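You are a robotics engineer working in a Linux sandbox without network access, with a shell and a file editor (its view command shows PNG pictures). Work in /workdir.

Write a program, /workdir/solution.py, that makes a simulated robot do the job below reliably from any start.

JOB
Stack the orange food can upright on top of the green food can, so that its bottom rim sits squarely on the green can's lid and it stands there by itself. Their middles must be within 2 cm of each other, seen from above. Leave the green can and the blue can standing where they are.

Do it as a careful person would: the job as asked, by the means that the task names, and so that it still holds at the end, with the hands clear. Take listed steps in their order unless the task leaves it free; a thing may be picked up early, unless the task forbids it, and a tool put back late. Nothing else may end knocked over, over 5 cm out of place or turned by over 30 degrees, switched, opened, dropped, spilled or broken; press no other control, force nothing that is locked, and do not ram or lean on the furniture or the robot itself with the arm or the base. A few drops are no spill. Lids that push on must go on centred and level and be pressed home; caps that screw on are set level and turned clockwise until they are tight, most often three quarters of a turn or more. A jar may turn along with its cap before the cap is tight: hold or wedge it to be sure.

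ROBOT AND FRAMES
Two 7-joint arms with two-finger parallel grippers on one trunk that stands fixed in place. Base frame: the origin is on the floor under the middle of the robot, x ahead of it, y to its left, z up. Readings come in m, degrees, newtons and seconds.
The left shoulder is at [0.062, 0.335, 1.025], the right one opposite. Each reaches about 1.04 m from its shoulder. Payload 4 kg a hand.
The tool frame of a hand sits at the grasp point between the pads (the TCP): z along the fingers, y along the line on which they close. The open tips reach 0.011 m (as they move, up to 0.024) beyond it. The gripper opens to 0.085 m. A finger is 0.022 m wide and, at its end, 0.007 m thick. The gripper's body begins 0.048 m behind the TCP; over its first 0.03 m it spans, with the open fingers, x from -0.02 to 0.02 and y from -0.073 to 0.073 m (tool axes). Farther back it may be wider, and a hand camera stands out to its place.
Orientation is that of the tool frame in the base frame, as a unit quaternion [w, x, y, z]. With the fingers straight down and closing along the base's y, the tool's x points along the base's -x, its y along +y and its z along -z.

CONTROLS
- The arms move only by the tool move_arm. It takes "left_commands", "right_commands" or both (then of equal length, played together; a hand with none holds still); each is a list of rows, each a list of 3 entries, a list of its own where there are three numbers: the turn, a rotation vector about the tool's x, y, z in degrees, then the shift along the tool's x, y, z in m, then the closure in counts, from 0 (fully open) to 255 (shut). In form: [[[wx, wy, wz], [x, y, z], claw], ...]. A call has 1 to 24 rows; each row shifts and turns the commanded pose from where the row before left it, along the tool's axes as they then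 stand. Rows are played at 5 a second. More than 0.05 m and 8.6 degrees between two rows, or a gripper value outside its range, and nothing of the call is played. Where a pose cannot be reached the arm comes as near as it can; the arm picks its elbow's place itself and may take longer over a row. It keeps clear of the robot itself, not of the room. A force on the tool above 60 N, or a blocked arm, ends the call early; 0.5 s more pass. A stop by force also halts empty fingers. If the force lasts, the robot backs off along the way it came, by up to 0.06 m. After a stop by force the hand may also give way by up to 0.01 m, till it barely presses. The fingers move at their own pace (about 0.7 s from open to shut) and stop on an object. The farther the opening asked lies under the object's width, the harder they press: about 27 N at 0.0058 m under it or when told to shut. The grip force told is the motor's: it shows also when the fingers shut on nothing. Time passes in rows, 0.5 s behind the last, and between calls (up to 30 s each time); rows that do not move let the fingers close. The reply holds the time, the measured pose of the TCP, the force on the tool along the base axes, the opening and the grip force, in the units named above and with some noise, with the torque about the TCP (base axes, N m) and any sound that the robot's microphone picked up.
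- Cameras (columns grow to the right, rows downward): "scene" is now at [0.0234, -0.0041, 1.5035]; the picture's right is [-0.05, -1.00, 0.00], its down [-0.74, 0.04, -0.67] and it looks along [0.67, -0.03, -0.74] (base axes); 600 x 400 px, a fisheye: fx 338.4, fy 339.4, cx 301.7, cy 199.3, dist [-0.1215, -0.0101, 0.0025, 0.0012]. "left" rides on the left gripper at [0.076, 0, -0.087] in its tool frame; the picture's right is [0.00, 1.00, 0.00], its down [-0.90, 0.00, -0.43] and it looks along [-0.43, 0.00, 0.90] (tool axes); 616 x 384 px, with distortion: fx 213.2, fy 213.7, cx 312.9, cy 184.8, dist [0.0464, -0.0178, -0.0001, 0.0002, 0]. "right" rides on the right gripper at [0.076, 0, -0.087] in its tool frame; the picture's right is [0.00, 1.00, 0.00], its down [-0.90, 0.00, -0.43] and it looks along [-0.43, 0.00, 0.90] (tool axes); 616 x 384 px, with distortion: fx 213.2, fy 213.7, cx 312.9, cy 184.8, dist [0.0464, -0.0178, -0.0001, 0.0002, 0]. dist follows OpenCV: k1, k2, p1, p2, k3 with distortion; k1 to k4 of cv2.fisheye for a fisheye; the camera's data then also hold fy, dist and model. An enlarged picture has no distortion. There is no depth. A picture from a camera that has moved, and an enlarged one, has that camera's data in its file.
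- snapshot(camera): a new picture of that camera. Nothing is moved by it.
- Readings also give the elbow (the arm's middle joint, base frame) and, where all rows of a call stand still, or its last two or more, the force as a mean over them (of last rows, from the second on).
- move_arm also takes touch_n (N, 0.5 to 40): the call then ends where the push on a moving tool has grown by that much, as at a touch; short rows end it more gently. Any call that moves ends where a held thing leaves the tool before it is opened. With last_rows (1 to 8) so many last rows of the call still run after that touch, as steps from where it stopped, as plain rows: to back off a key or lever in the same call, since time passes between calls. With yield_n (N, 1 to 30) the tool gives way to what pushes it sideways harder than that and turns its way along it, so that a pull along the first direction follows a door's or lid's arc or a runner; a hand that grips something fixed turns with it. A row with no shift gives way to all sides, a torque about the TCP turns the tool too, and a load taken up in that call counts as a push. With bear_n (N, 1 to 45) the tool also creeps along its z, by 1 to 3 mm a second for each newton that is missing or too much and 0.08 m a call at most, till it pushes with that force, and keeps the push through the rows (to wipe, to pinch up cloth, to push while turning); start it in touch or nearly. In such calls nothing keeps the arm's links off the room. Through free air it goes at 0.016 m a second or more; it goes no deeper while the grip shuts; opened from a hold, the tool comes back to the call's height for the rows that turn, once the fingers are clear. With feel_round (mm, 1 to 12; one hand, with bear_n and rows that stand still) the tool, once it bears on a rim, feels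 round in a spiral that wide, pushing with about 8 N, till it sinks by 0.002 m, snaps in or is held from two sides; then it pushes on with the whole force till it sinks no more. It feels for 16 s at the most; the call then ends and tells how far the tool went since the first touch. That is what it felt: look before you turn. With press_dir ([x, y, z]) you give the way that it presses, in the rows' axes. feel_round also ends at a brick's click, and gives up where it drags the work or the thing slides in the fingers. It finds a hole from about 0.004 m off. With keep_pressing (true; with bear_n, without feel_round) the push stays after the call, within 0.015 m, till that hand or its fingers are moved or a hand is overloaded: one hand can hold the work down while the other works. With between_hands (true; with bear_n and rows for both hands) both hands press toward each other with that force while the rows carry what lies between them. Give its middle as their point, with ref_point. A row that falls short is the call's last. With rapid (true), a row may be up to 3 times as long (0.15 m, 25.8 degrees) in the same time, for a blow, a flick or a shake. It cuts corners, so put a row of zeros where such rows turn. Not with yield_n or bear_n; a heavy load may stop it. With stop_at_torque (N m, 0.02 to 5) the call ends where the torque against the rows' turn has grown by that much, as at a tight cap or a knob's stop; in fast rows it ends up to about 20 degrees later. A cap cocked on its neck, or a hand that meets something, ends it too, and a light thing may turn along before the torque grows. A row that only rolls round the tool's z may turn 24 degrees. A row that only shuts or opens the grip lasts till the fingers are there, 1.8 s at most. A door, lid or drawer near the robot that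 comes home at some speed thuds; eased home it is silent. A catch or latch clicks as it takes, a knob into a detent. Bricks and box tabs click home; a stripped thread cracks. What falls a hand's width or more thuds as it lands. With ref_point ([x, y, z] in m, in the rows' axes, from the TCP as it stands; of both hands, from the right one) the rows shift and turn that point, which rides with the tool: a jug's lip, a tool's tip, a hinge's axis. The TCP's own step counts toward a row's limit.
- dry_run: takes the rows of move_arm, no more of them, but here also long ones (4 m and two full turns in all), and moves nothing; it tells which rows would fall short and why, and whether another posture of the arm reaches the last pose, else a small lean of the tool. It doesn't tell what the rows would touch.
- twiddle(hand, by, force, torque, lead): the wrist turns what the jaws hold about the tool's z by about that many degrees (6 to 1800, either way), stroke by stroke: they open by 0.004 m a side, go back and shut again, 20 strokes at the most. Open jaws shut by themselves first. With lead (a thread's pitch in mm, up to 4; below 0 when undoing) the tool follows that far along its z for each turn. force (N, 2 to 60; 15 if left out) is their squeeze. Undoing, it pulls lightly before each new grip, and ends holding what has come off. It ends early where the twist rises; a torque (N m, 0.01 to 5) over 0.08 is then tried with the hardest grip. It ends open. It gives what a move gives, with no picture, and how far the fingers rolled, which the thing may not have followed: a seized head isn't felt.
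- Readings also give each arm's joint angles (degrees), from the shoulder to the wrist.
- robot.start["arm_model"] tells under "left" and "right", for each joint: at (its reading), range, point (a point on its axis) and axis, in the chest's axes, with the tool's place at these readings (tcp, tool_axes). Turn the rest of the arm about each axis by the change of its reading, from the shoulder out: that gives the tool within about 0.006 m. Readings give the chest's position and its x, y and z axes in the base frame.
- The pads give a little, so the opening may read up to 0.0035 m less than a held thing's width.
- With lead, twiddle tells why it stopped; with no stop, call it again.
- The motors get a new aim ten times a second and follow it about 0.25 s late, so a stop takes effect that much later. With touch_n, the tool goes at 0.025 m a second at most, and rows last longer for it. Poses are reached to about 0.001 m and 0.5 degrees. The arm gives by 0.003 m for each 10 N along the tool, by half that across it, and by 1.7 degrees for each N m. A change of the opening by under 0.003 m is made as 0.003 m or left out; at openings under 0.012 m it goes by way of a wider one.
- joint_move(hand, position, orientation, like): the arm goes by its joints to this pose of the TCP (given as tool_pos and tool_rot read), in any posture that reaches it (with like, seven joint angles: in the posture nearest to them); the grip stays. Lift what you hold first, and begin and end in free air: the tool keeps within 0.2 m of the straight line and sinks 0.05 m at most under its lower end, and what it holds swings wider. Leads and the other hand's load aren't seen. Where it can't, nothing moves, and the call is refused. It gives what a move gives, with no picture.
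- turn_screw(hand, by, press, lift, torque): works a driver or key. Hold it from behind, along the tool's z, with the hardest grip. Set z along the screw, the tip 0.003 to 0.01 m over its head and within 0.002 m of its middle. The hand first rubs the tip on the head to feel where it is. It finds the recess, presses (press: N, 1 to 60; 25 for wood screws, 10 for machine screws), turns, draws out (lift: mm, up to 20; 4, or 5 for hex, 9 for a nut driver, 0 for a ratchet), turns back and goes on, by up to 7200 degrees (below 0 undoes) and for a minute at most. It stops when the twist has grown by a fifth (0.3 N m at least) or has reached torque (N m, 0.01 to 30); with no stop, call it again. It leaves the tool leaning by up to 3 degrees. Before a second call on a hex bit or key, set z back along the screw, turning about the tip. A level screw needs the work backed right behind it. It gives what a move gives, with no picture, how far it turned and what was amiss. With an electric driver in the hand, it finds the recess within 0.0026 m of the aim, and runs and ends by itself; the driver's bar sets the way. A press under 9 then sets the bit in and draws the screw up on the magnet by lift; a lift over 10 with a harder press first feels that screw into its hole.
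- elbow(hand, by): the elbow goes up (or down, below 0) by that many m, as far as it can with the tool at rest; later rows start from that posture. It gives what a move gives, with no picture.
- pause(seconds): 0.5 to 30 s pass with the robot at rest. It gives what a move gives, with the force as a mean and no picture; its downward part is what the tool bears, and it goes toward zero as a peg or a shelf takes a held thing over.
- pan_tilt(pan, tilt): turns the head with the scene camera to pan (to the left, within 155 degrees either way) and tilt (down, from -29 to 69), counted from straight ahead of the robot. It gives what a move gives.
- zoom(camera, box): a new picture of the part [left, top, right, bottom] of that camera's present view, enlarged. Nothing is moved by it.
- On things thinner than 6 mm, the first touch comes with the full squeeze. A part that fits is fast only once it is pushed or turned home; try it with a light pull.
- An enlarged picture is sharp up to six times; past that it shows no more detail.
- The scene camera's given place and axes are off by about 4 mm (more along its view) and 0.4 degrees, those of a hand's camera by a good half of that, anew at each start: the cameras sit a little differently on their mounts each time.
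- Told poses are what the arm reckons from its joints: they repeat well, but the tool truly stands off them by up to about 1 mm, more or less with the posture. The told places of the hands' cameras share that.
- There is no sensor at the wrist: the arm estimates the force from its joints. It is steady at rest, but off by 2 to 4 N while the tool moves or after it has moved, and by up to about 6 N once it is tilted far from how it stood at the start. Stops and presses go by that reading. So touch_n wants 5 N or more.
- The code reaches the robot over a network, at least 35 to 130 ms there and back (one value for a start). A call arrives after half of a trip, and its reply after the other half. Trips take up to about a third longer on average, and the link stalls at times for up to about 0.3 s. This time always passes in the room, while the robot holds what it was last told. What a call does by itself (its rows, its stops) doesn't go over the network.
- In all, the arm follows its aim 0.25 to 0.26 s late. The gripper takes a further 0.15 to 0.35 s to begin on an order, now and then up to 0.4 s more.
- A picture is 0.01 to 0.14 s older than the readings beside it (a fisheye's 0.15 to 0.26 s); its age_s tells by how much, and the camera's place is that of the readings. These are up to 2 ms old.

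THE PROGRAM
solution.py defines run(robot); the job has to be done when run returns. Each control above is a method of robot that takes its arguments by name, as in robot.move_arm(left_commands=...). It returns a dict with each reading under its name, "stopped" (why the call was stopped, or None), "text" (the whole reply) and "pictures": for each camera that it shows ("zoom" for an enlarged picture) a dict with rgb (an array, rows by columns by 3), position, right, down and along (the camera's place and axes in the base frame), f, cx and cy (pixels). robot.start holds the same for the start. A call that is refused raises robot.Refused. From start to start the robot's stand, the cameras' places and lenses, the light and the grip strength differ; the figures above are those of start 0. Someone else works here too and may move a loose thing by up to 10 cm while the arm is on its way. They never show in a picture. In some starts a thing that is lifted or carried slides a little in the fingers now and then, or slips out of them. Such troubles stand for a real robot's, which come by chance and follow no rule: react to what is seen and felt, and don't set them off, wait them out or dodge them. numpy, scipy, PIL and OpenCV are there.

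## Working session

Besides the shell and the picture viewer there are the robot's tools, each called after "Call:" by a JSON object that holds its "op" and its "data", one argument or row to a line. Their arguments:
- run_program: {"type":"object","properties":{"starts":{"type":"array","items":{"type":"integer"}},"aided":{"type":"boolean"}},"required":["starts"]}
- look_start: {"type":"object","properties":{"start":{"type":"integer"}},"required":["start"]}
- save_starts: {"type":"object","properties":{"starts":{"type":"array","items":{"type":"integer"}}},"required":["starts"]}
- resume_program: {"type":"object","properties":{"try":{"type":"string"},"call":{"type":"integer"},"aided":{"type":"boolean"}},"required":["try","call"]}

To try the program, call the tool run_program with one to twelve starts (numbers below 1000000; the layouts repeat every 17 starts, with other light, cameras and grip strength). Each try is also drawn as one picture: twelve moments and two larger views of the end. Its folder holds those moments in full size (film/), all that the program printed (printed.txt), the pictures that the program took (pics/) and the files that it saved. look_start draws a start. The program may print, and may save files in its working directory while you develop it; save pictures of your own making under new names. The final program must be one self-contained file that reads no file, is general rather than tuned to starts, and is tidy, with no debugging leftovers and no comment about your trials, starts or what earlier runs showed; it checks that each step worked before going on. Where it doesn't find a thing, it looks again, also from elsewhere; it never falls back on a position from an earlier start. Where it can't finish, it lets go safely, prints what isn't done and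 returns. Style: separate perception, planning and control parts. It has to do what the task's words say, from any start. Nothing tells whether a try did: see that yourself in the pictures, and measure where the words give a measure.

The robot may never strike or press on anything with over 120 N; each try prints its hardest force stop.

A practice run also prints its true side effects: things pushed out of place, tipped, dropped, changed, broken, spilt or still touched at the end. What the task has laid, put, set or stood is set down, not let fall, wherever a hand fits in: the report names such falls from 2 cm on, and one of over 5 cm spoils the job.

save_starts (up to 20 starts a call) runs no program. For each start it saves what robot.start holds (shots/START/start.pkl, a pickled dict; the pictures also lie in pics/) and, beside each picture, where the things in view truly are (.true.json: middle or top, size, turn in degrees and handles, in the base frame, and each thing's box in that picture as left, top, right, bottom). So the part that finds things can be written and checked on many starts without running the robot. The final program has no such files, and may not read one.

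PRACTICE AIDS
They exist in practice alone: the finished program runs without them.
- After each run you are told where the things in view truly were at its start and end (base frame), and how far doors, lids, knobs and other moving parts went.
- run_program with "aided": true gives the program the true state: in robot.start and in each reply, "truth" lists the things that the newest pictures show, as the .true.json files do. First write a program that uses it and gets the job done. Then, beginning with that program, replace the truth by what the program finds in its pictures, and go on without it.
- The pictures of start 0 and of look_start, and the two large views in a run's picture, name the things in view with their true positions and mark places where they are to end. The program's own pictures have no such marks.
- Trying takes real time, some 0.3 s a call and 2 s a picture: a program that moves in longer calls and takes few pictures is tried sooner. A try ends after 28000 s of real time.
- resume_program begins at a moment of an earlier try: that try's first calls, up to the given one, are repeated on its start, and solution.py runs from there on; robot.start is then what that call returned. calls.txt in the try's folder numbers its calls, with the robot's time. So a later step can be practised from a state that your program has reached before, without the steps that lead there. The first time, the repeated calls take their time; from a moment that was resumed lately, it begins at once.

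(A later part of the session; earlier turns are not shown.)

View /workdir/runs/020_start101/film.png

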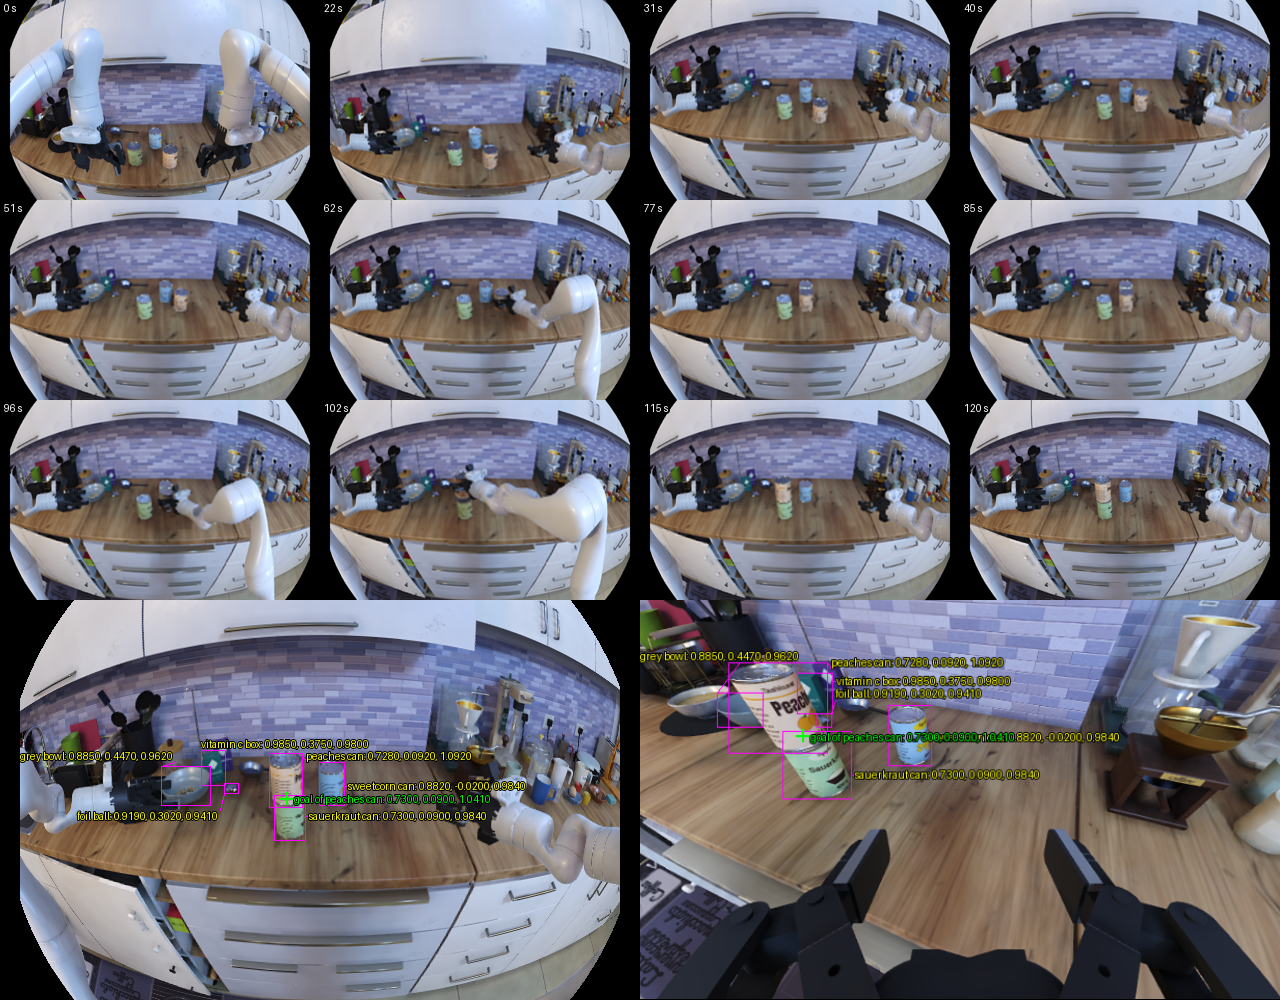

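View /workdir/runs/020_start103/film.png

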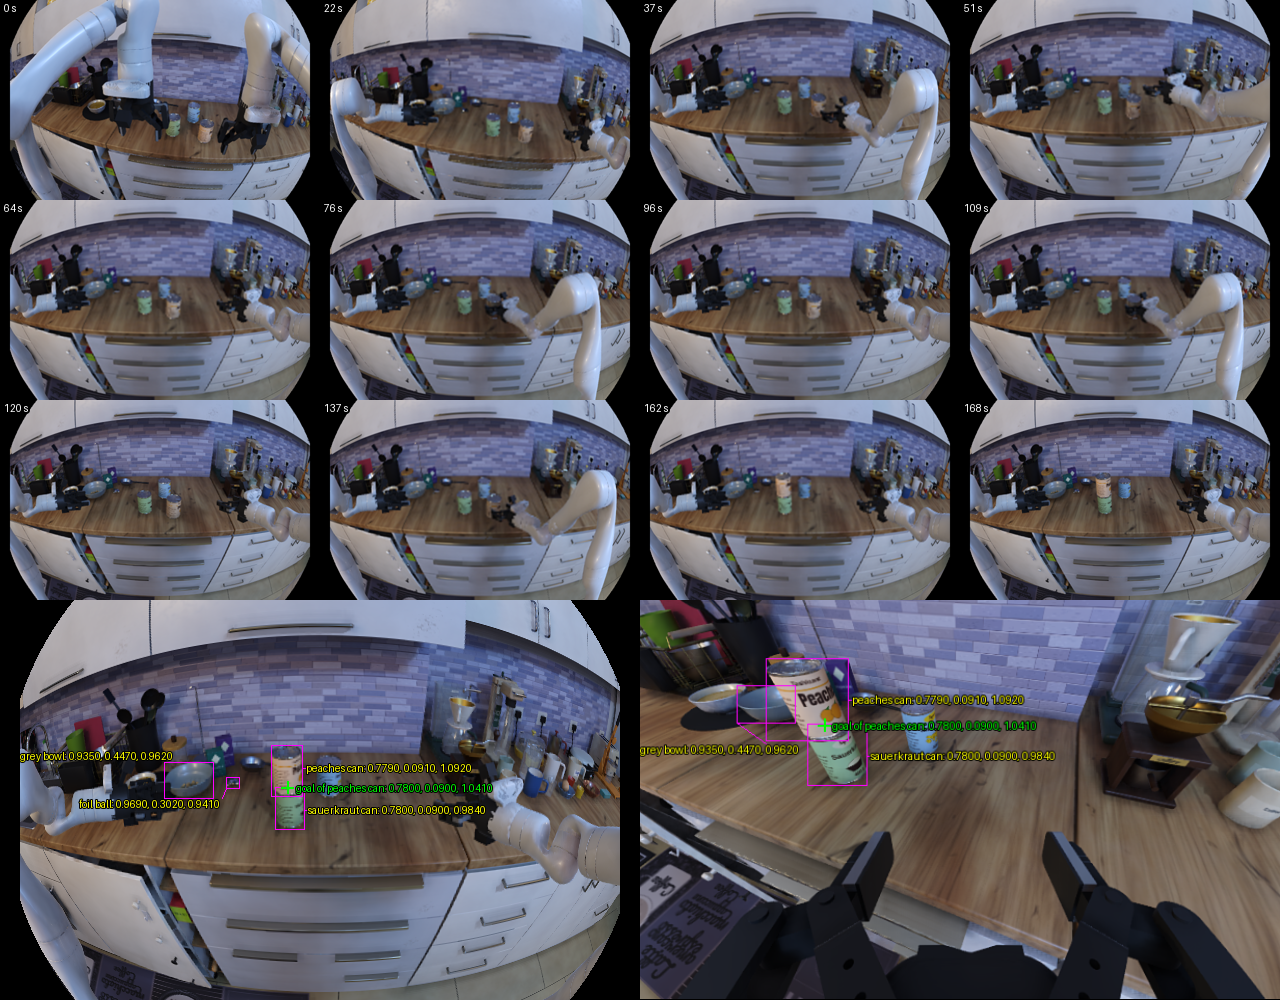

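Call:
{"op": "run_program", "data": {
  "starts": [31013,31014,31015,31016,31017,31018,31019,31020,31021,31022,31023,31024],
  "aided": false
}}

```text
start 31013: the program ran to its end; ended at 181 s after 139 calls; force stops 0; side effects: none; picture: runs/021_start31013/film.png
truly, at the start (base frame, m): peaches can middle [0.7, -0.09, 0.984], turned 0.0 degrees; sauerkraut can middle [0.73, 0.09, 0.984], turned 0.0 degrees
truly, at the end (base frame, m): peaches can middle [0.728, 0.091, 1.092], turned -34.0 degrees; sauerkraut can middle [0.73, 0.09, 0.984], turned 0.0 degrees; grey bowl middle [0.885, 0.447, 0.962], turned 0.0 degrees; foil ball middle [0.919, 0.302, 0.941], turned 3.0 degrees; sweetcorn can middle [0.88, -0.02, 0.984], turned 0.0 degrees; vitamin c box middle [0.985, 0.375, 0.98], turned -65.0 degrees
truly, parts that move: drawer unit top drawer slides from 0 (shut) to 400 (open) mm: 0 at the start, 0 to 0 on the way, 0 at the end
Starting over: the can has slid too far in the fingers.
Starting over: the can slipped out of the fingers.
Starting over: the can has slid too far in the fingers.
Done: the orange can stands on the green one, 2 mm off its middle.

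start 31014: the program ran to its end; ended at 71 s after 48 calls; force stops 0; side effects: none; picture: runs/021_start31014/film.png
truly, at the start (base frame, m): peaches can middle [0.75, -0.14, 0.984], turned 0.0 degrees; sauerkraut can middle [0.78, 0.04, 0.984], turned 0.0 degrees
truly, at the end (base frame, m): peaches can middle [0.778, 0.038, 1.092], turned 0.0 degrees; sauerkraut can middle [0.78, 0.04, 0.984], turned 0.0 degrees; grey bowl middle [0.935, 0.397, 0.962], turned 0.0 degrees; foil ball middle [0.969, 0.252, 0.941], turned 3.0 degrees
truly, parts that move: drawer unit top drawer slides from 0 (shut) to 400 (open) mm: 0 at the start, 0 to 0 on the way, 0 at the end
Done: the orange can stands on the green one, 3 mm off its middle.

start 31015: the program ran to its end; ended at 188 s after 149 calls; force stops 0; side effects: none; picture: runs/021_start31015/film.png
truly, at the start (base frame, m): peaches can middle [0.75, -0.09, 0.984], turned 0.0 degrees; sauerkraut can middle [0.78, 0.09, 0.984], turned 0.0 degrees
truly, at the end (base frame, m): peaches can middle [0.781, 0.091, 1.092], turned 7.0 degrees; sauerkraut can middle [0.78, 0.09, 0.984], turned 0.0 degrees; grey bowl middle [0.935, 0.447, 0.962], turned 0.0 degrees; foil ball middle [0.969, 0.302, 0.941], turned 3.0 degrees
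truly, parts that move: drawer unit top drawer slides from 0 (shut) to 400 (open) mm: 0 at the start, 0 to 0 on the way, 0 at the end; coffee mill crank turns from 0 (shut) to 360 (open) degrees: -0 at the start, -0 to -0 on the way, -0 at the end
Starting over: the can slipped out of the fingers.
Starting over: the can slipped out of the fingers.
Starting over: the orange can is no longer where it was.
Starting over: the can slipped out of the fingers.
Done: the orange can stands on the green one, 1 mm off its middle.

start 31016: the program ran to its end; ended at 89 s after 68 calls; force stops 0; side effects: none; picture: runs/021_start31016/film.png
truly, at the start (base frame, m): peaches can middle [0.7, -0.09, 0.984], turned 0.0 degrees; sauerkraut can middle [0.73, 0.09, 0.984], turned 0.0 degrees
truly, at the end (base frame, m): peaches can middle [0.729, 0.089, 1.092], turned -1.0 degrees; sauerkraut can middle [0.73, 0.09, 0.984], turned 0.0 degrees; grey bowl middle [0.885, 0.447, 0.962], turned 0.0 degrees; foil ball middle [0.919, 0.302, 0.941], turned 3.0 degrees; sweetcorn can middle [0.88, -0.02, 0.984], turned 0.0 degrees; vitamin c box middle [0.985, 0.375, 0.98], turned -65.0 degrees
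truly, parts that move: drawer unit top drawer slides from 0 (shut) to 400 (open) mm: 0 at the start, 0 to 0 on the way, 0 at the end; coffee mill crank turns from 0 (shut) to 360 (open) degrees: -0 at the start, -0 to -0 on the way, -0 at the end
Starting over: the orange can is no longer where it was.
Done: the orange can stands on the green one, 1 mm off its middle.

start 31017: the program ran to its end; ended at 70 s after 48 calls; force stops 0; side effects: none; picture: runs/021_start31017/film.png
truly, at the start (base frame, m): peaches can middle [0.75, -0.14, 0.984], turned 0.0 degrees; sauerkraut can middle [0.78, 0.04, 0.984], turned 0.0 degrees
truly, at the end (base frame, m): peaches can middle [0.78, 0.04, 1.092], turned 5.0 degrees; sauerkraut can middle [0.78, 0.04, 0.984], turned 0.0 degrees; grey bowl middle [0.935, 0.397, 0.962], turned 0.0 degrees; foil ball middle [0.969, 0.252, 0.941], turned 3.0 degrees
truly, parts that move: drawer unit top drawer slides from 0 (shut) to 400 (open) mm: 0 at the start, 0 to 0 on the way, 0 at the end
Done: the orange can stands on the green one, 0 mm off its middle.

start 31018: the program ran to its end; ended at 72 s after 48 calls; force stops 0; side effects: none; picture: runs/021_start31018/film.png
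truly, at the start (base frame, m): peaches can middle [0.75, -0.09, 0.984], turned 0.0 degrees; sauerkraut can middle [0.78, 0.09, 0.984], turned 0.0 degrees
truly, at the end (base frame, m): peaches can middle [0.78, 0.09, 1.092], turned 2.0 degrees; sauerkraut can middle [0.78, 0.09, 0.984], turned 0.0 degrees; grey bowl middle [0.935, 0.447, 0.962], turned 0.0 degrees; foil ball middle [0.969, 0.302, 0.941], turned 3.0 degrees
truly, parts that move: drawer unit top drawer slides from 0 (shut) to 400 (open) mm: 0 at the start, 0 to 0 on the way, 0 at the end
Done: the orange can stands on the green one, 0 mm off its middle.

start 31019: the program ran to its end; ended at 70 s after 52 calls; force stops 0; side effects: none; picture: runs/021_start31019/film.png
truly, at the start (base frame, m): peaches can middle [0.7, -0.09, 0.984], turned 0.0 degrees; sauerkraut can middle [0.73, 0.09, 0.984], turned 0.0 degrees
truly, at the end (base frame, m): peaches can middle [0.731, 0.09, 1.092], turned -1.0 degrees; sauerkraut can middle [0.73, 0.09, 0.984], turned 0.0 degrees; grey bowl middle [0.885, 0.447, 0.962], turned 0.0 degrees; foil ball middle [0.919, 0.302, 0.941], turned 3.0 degrees; sweetcorn can middle [0.88, -0.02, 0.984], turned 0.0 degrees; vitamin c box middle [0.985, 0.375, 0.98], turned -65.0 degrees
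truly, parts that move: drawer unit top drawer slides from 0 (shut) to 400 (open) mm: 0 at the start, 0 to 0 on the way, 0 at the end
Done: the orange can stands on the green one, 0 mm off its middle.

start 31020: the program ran to its end; ended at 93 s after 68 calls; force stops 0; side effects: none; picture: runs/021_start31020/film.png
truly, at the start (base frame, m): peaches can middle [0.75, -0.09, 0.984], turned 0.0 degrees; sauerkraut can middle [0.78, 0.09, 0.984], turned 0.0 degrees
truly, at the end (base frame, m): peaches can middle [0.78, 0.09, 1.092], turned -1.0 degrees; sauerkraut can middle [0.78, 0.09, 0.984], turned 0.0 degrees; grey bowl middle [0.935, 0.447, 0.962], turned 0.0 degrees; foil ball middle [0.969, 0.302, 0.941], turned 3.0 degrees
truly, parts that move: drawer unit top drawer slides from 0 (shut) to 400 (open) mm: 0 at the start, 0 to 0 on the way, 0 at the end; drawer unit third drawer slides from 0 (shut) to 400 (open) mm: 0 at the start, 0 to 0 on the way, 0 at the end
Starting over: the orange can is no longer where it was.
Done: the orange can stands on the green one, 0 mm off its middle.

start 31021: the program ran to its end; ended at 90 s after 68 calls; force stops 0; side effects: none; picture: runs/021_start31021/film.png
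truly, at the start (base frame, m): peaches can middle [0.7, -0.09, 0.984], turned 0.0 degrees; sauerkraut can middle [0.73, 0.09, 0.984], turned 0.0 degrees
truly, at the end (base frame, m): peaches can middle [0.729, 0.089, 1.092], turned -6.0 degrees; sauerkraut can middle [0.73, 0.09, 0.984], turned 0.0 degrees; grey bowl middle [0.885, 0.447, 0.962], turned 0.0 degrees; foil ball middle [0.919, 0.302, 0.941], turned 3.0 degrees; sweetcorn can middle [0.88, -0.02, 0.984], turned 0.0 degrees; vitamin c box middle [0.985, 0.375, 0.98], turned -65.0 degrees
truly, parts that move: drawer unit top drawer slides from 0 (shut) to 400 (open) mm: 0 at the start, 0 to 0 on the way, 0 at the end; coffee mill crank turns from 0 (shut) to 360 (open) degrees: -0 at the start, -0 to -0 on the way, -0 at the end
Starting over: the orange can is no longer where it was.
Done: the orange can stands on the green one, 2 mm off its middle.

start 31022: the program ran to its end; ended at 71 s after 48 calls; force stops 0; side effects: none; picture: runs/021_start31022/film.png
truly, at the start (base frame, m): peaches can middle [0.75, -0.09, 0.984], turned 0.0 degrees; sauerkraut can middle [0.78, 0.09, 0.984], turned 0.0 degrees
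truly, at the end (base frame, m): peaches can middle [0.78, 0.091, 1.092], turned 2.0 degrees; sauerkraut can middle [0.78, 0.09, 0.984], turned 0.0 degrees; grey bowl middle [0.935, 0.447, 0.962], turned 0.0 degrees; foil ball middle [0.969, 0.302, 0.941], turned 3.0 degrees
truly, parts that move: drawer unit top drawer slides from 0 (shut) to 400 (open) mm: 0 at the start, 0 to 0 on the way, 0 at the end; drawer unit third drawer slides from 0 (shut) to 400 (open) mm: 0 at the start, 0 to 0 on the way, 0 at the end
Done: the orange can stands on the green one, 1 mm off its middle.

start 31023: the program ran to its end; ended at 70 s after 48 calls; force stops 0; side effects: none; picture: runs/021_start31023/film.png
truly, at the start (base frame, m): peaches can middle [0.7, -0.09, 0.984], turned 0.0 degrees; sauerkraut can middle [0.73, 0.09, 0.984], turned 0.0 degrees
truly, at the end (base frame, m): peaches can middle [0.729, 0.088, 1.092], turned 1.0 degrees; sauerkraut can middle [0.73, 0.09, 0.984], turned 0.0 degrees; grey bowl middle [0.885, 0.447, 0.962], turned 0.0 degrees; foil ball middle [0.919, 0.302, 0.941], turned 3.0 degrees; sweetcorn can middle [0.88, -0.02, 0.984], turned 0.0 degrees; vitamin c box middle [0.985, 0.375, 0.98], turned -65.0 degrees
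truly, parts that move: drawer unit top drawer slides from 0 (shut) to 400 (open) mm: 0 at the start, 0 to 0 on the way, 0 at the end
Done: the orange can stands on the green one, 2 mm off its middle.

start 31024: the program ran to its end; ended at 87 s after 68 calls; force stops 0; side effects: none; picture: runs/021_start31024/film.png
truly, at the start (base frame, m): peaches can middle [0.7, -0.09, 0.984], turned 0.0 degrees; sauerkraut can middle [0.73, 0.09, 0.984], turned 0.0 degrees
truly, at the end (base frame, m): peaches can middle [0.73, 0.091, 1.092], turned 6.0 degrees; sauerkraut can middle [0.73, 0.09, 0.984], turned 0.0 degrees; grey bowl middle [0.885, 0.447, 0.962], turned 0.0 degrees; foil ball middle [0.919, 0.302, 0.941], turned 3.0 degrees; sweetcorn can middle [0.88, -0.02, 0.984], turned 0.0 degrees; vitamin c box middle [0.985, 0.375, 0.98], turned -65.0 degrees
truly, parts that move: drawer unit top drawer slides from 0 (shut) to 400 (open) mm: 0 at the start, 0 to 0 on the way, 0 at the end; drawer unit third drawer slides from 0 (shut) to 400 (open) mm: 0 at the start, 0 to 0 on the way, 0 at the end
Starting over: the orange can is no longer where it was.
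Done: the orange can stands on the green one, 1 mm off its middle.
```

View /workdir/runs/021_start31013/film.png

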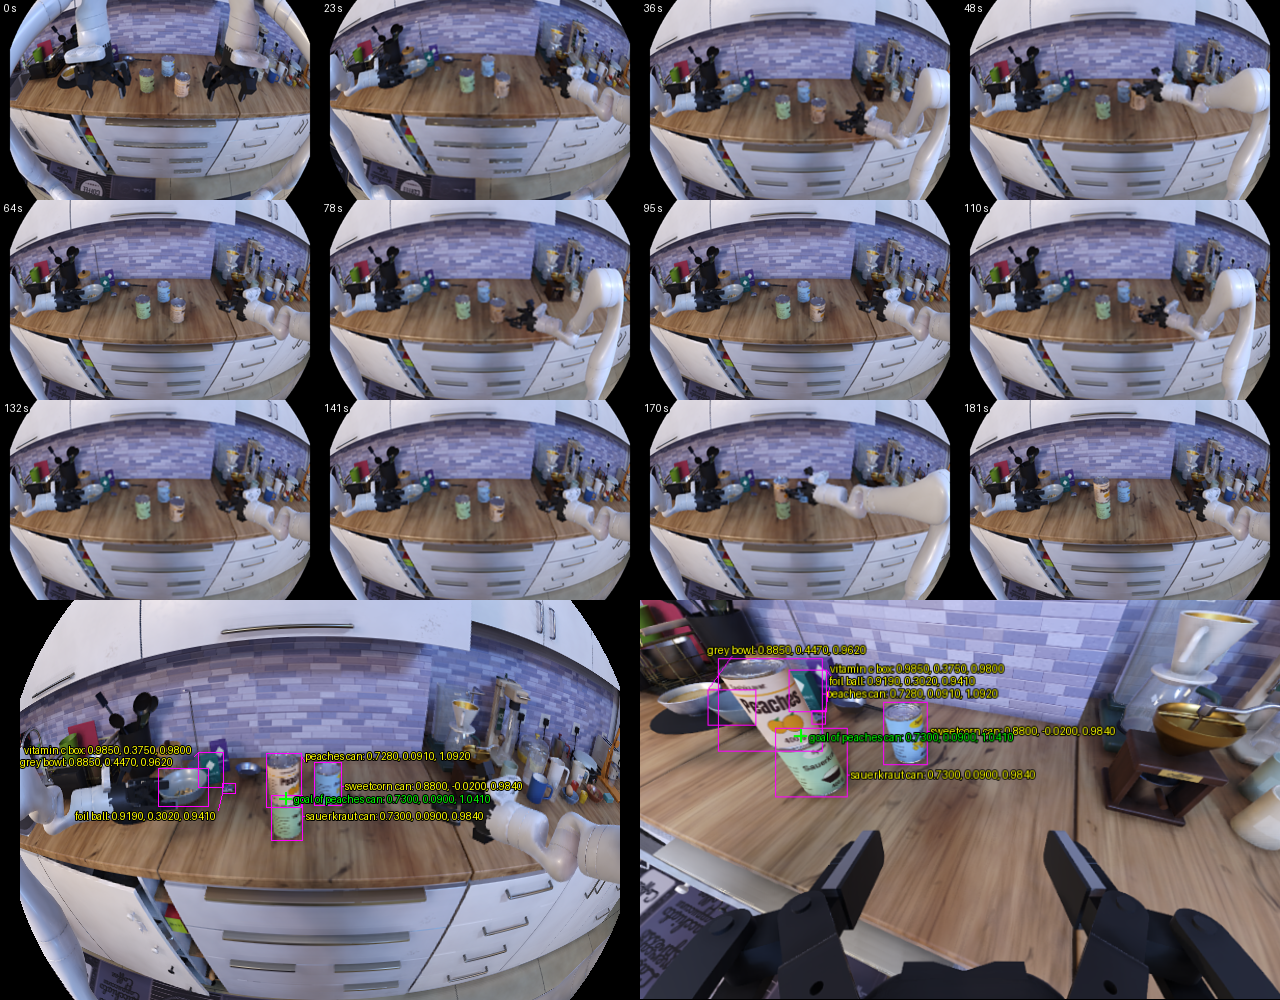

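```bash
cd /workdir; cmp solution.py runs/021_start31013/solution.py && cmp solution.py dev/final.py && echo "solution.py is the tested, harness-free file"; for k in "slipped out" "slid too far" "no longer where" "^Done"; do echo "$k: $(cat runs/02[01]_*/printed.txt | grep -c "$k") times in $(grep -l "$k" runs/02[01]_*/printed.txt | wc -l) tries"; done; head -12 solution.py
```

```text
solution.py is the tested, harness-free file
slipped out: 11 times in 7 tries
slid too far: 3 times in 2 tries
no longer where: 9 times in 9 tries
^Done: 24 times in 24 tries
"""Stack the orange food can on the green one.

The cans are found by fitting cylinders to enlarged pictures of the head's and both
hands' cameras. The better placed hand takes the orange can from the side, lines it up
over the green can by sight, lowers it till it touches and lets go, while the other hand
holds its camera beside the work. After a step that fails, the cans are found afresh.

Parts: geometry, perception (pictures -> cans), planning (cans -> poses of the
hand), control (poses -> calls of the robot), and the job that ties them up.
"""
from copy import copy
from dataclasses import dataclass, replace
```

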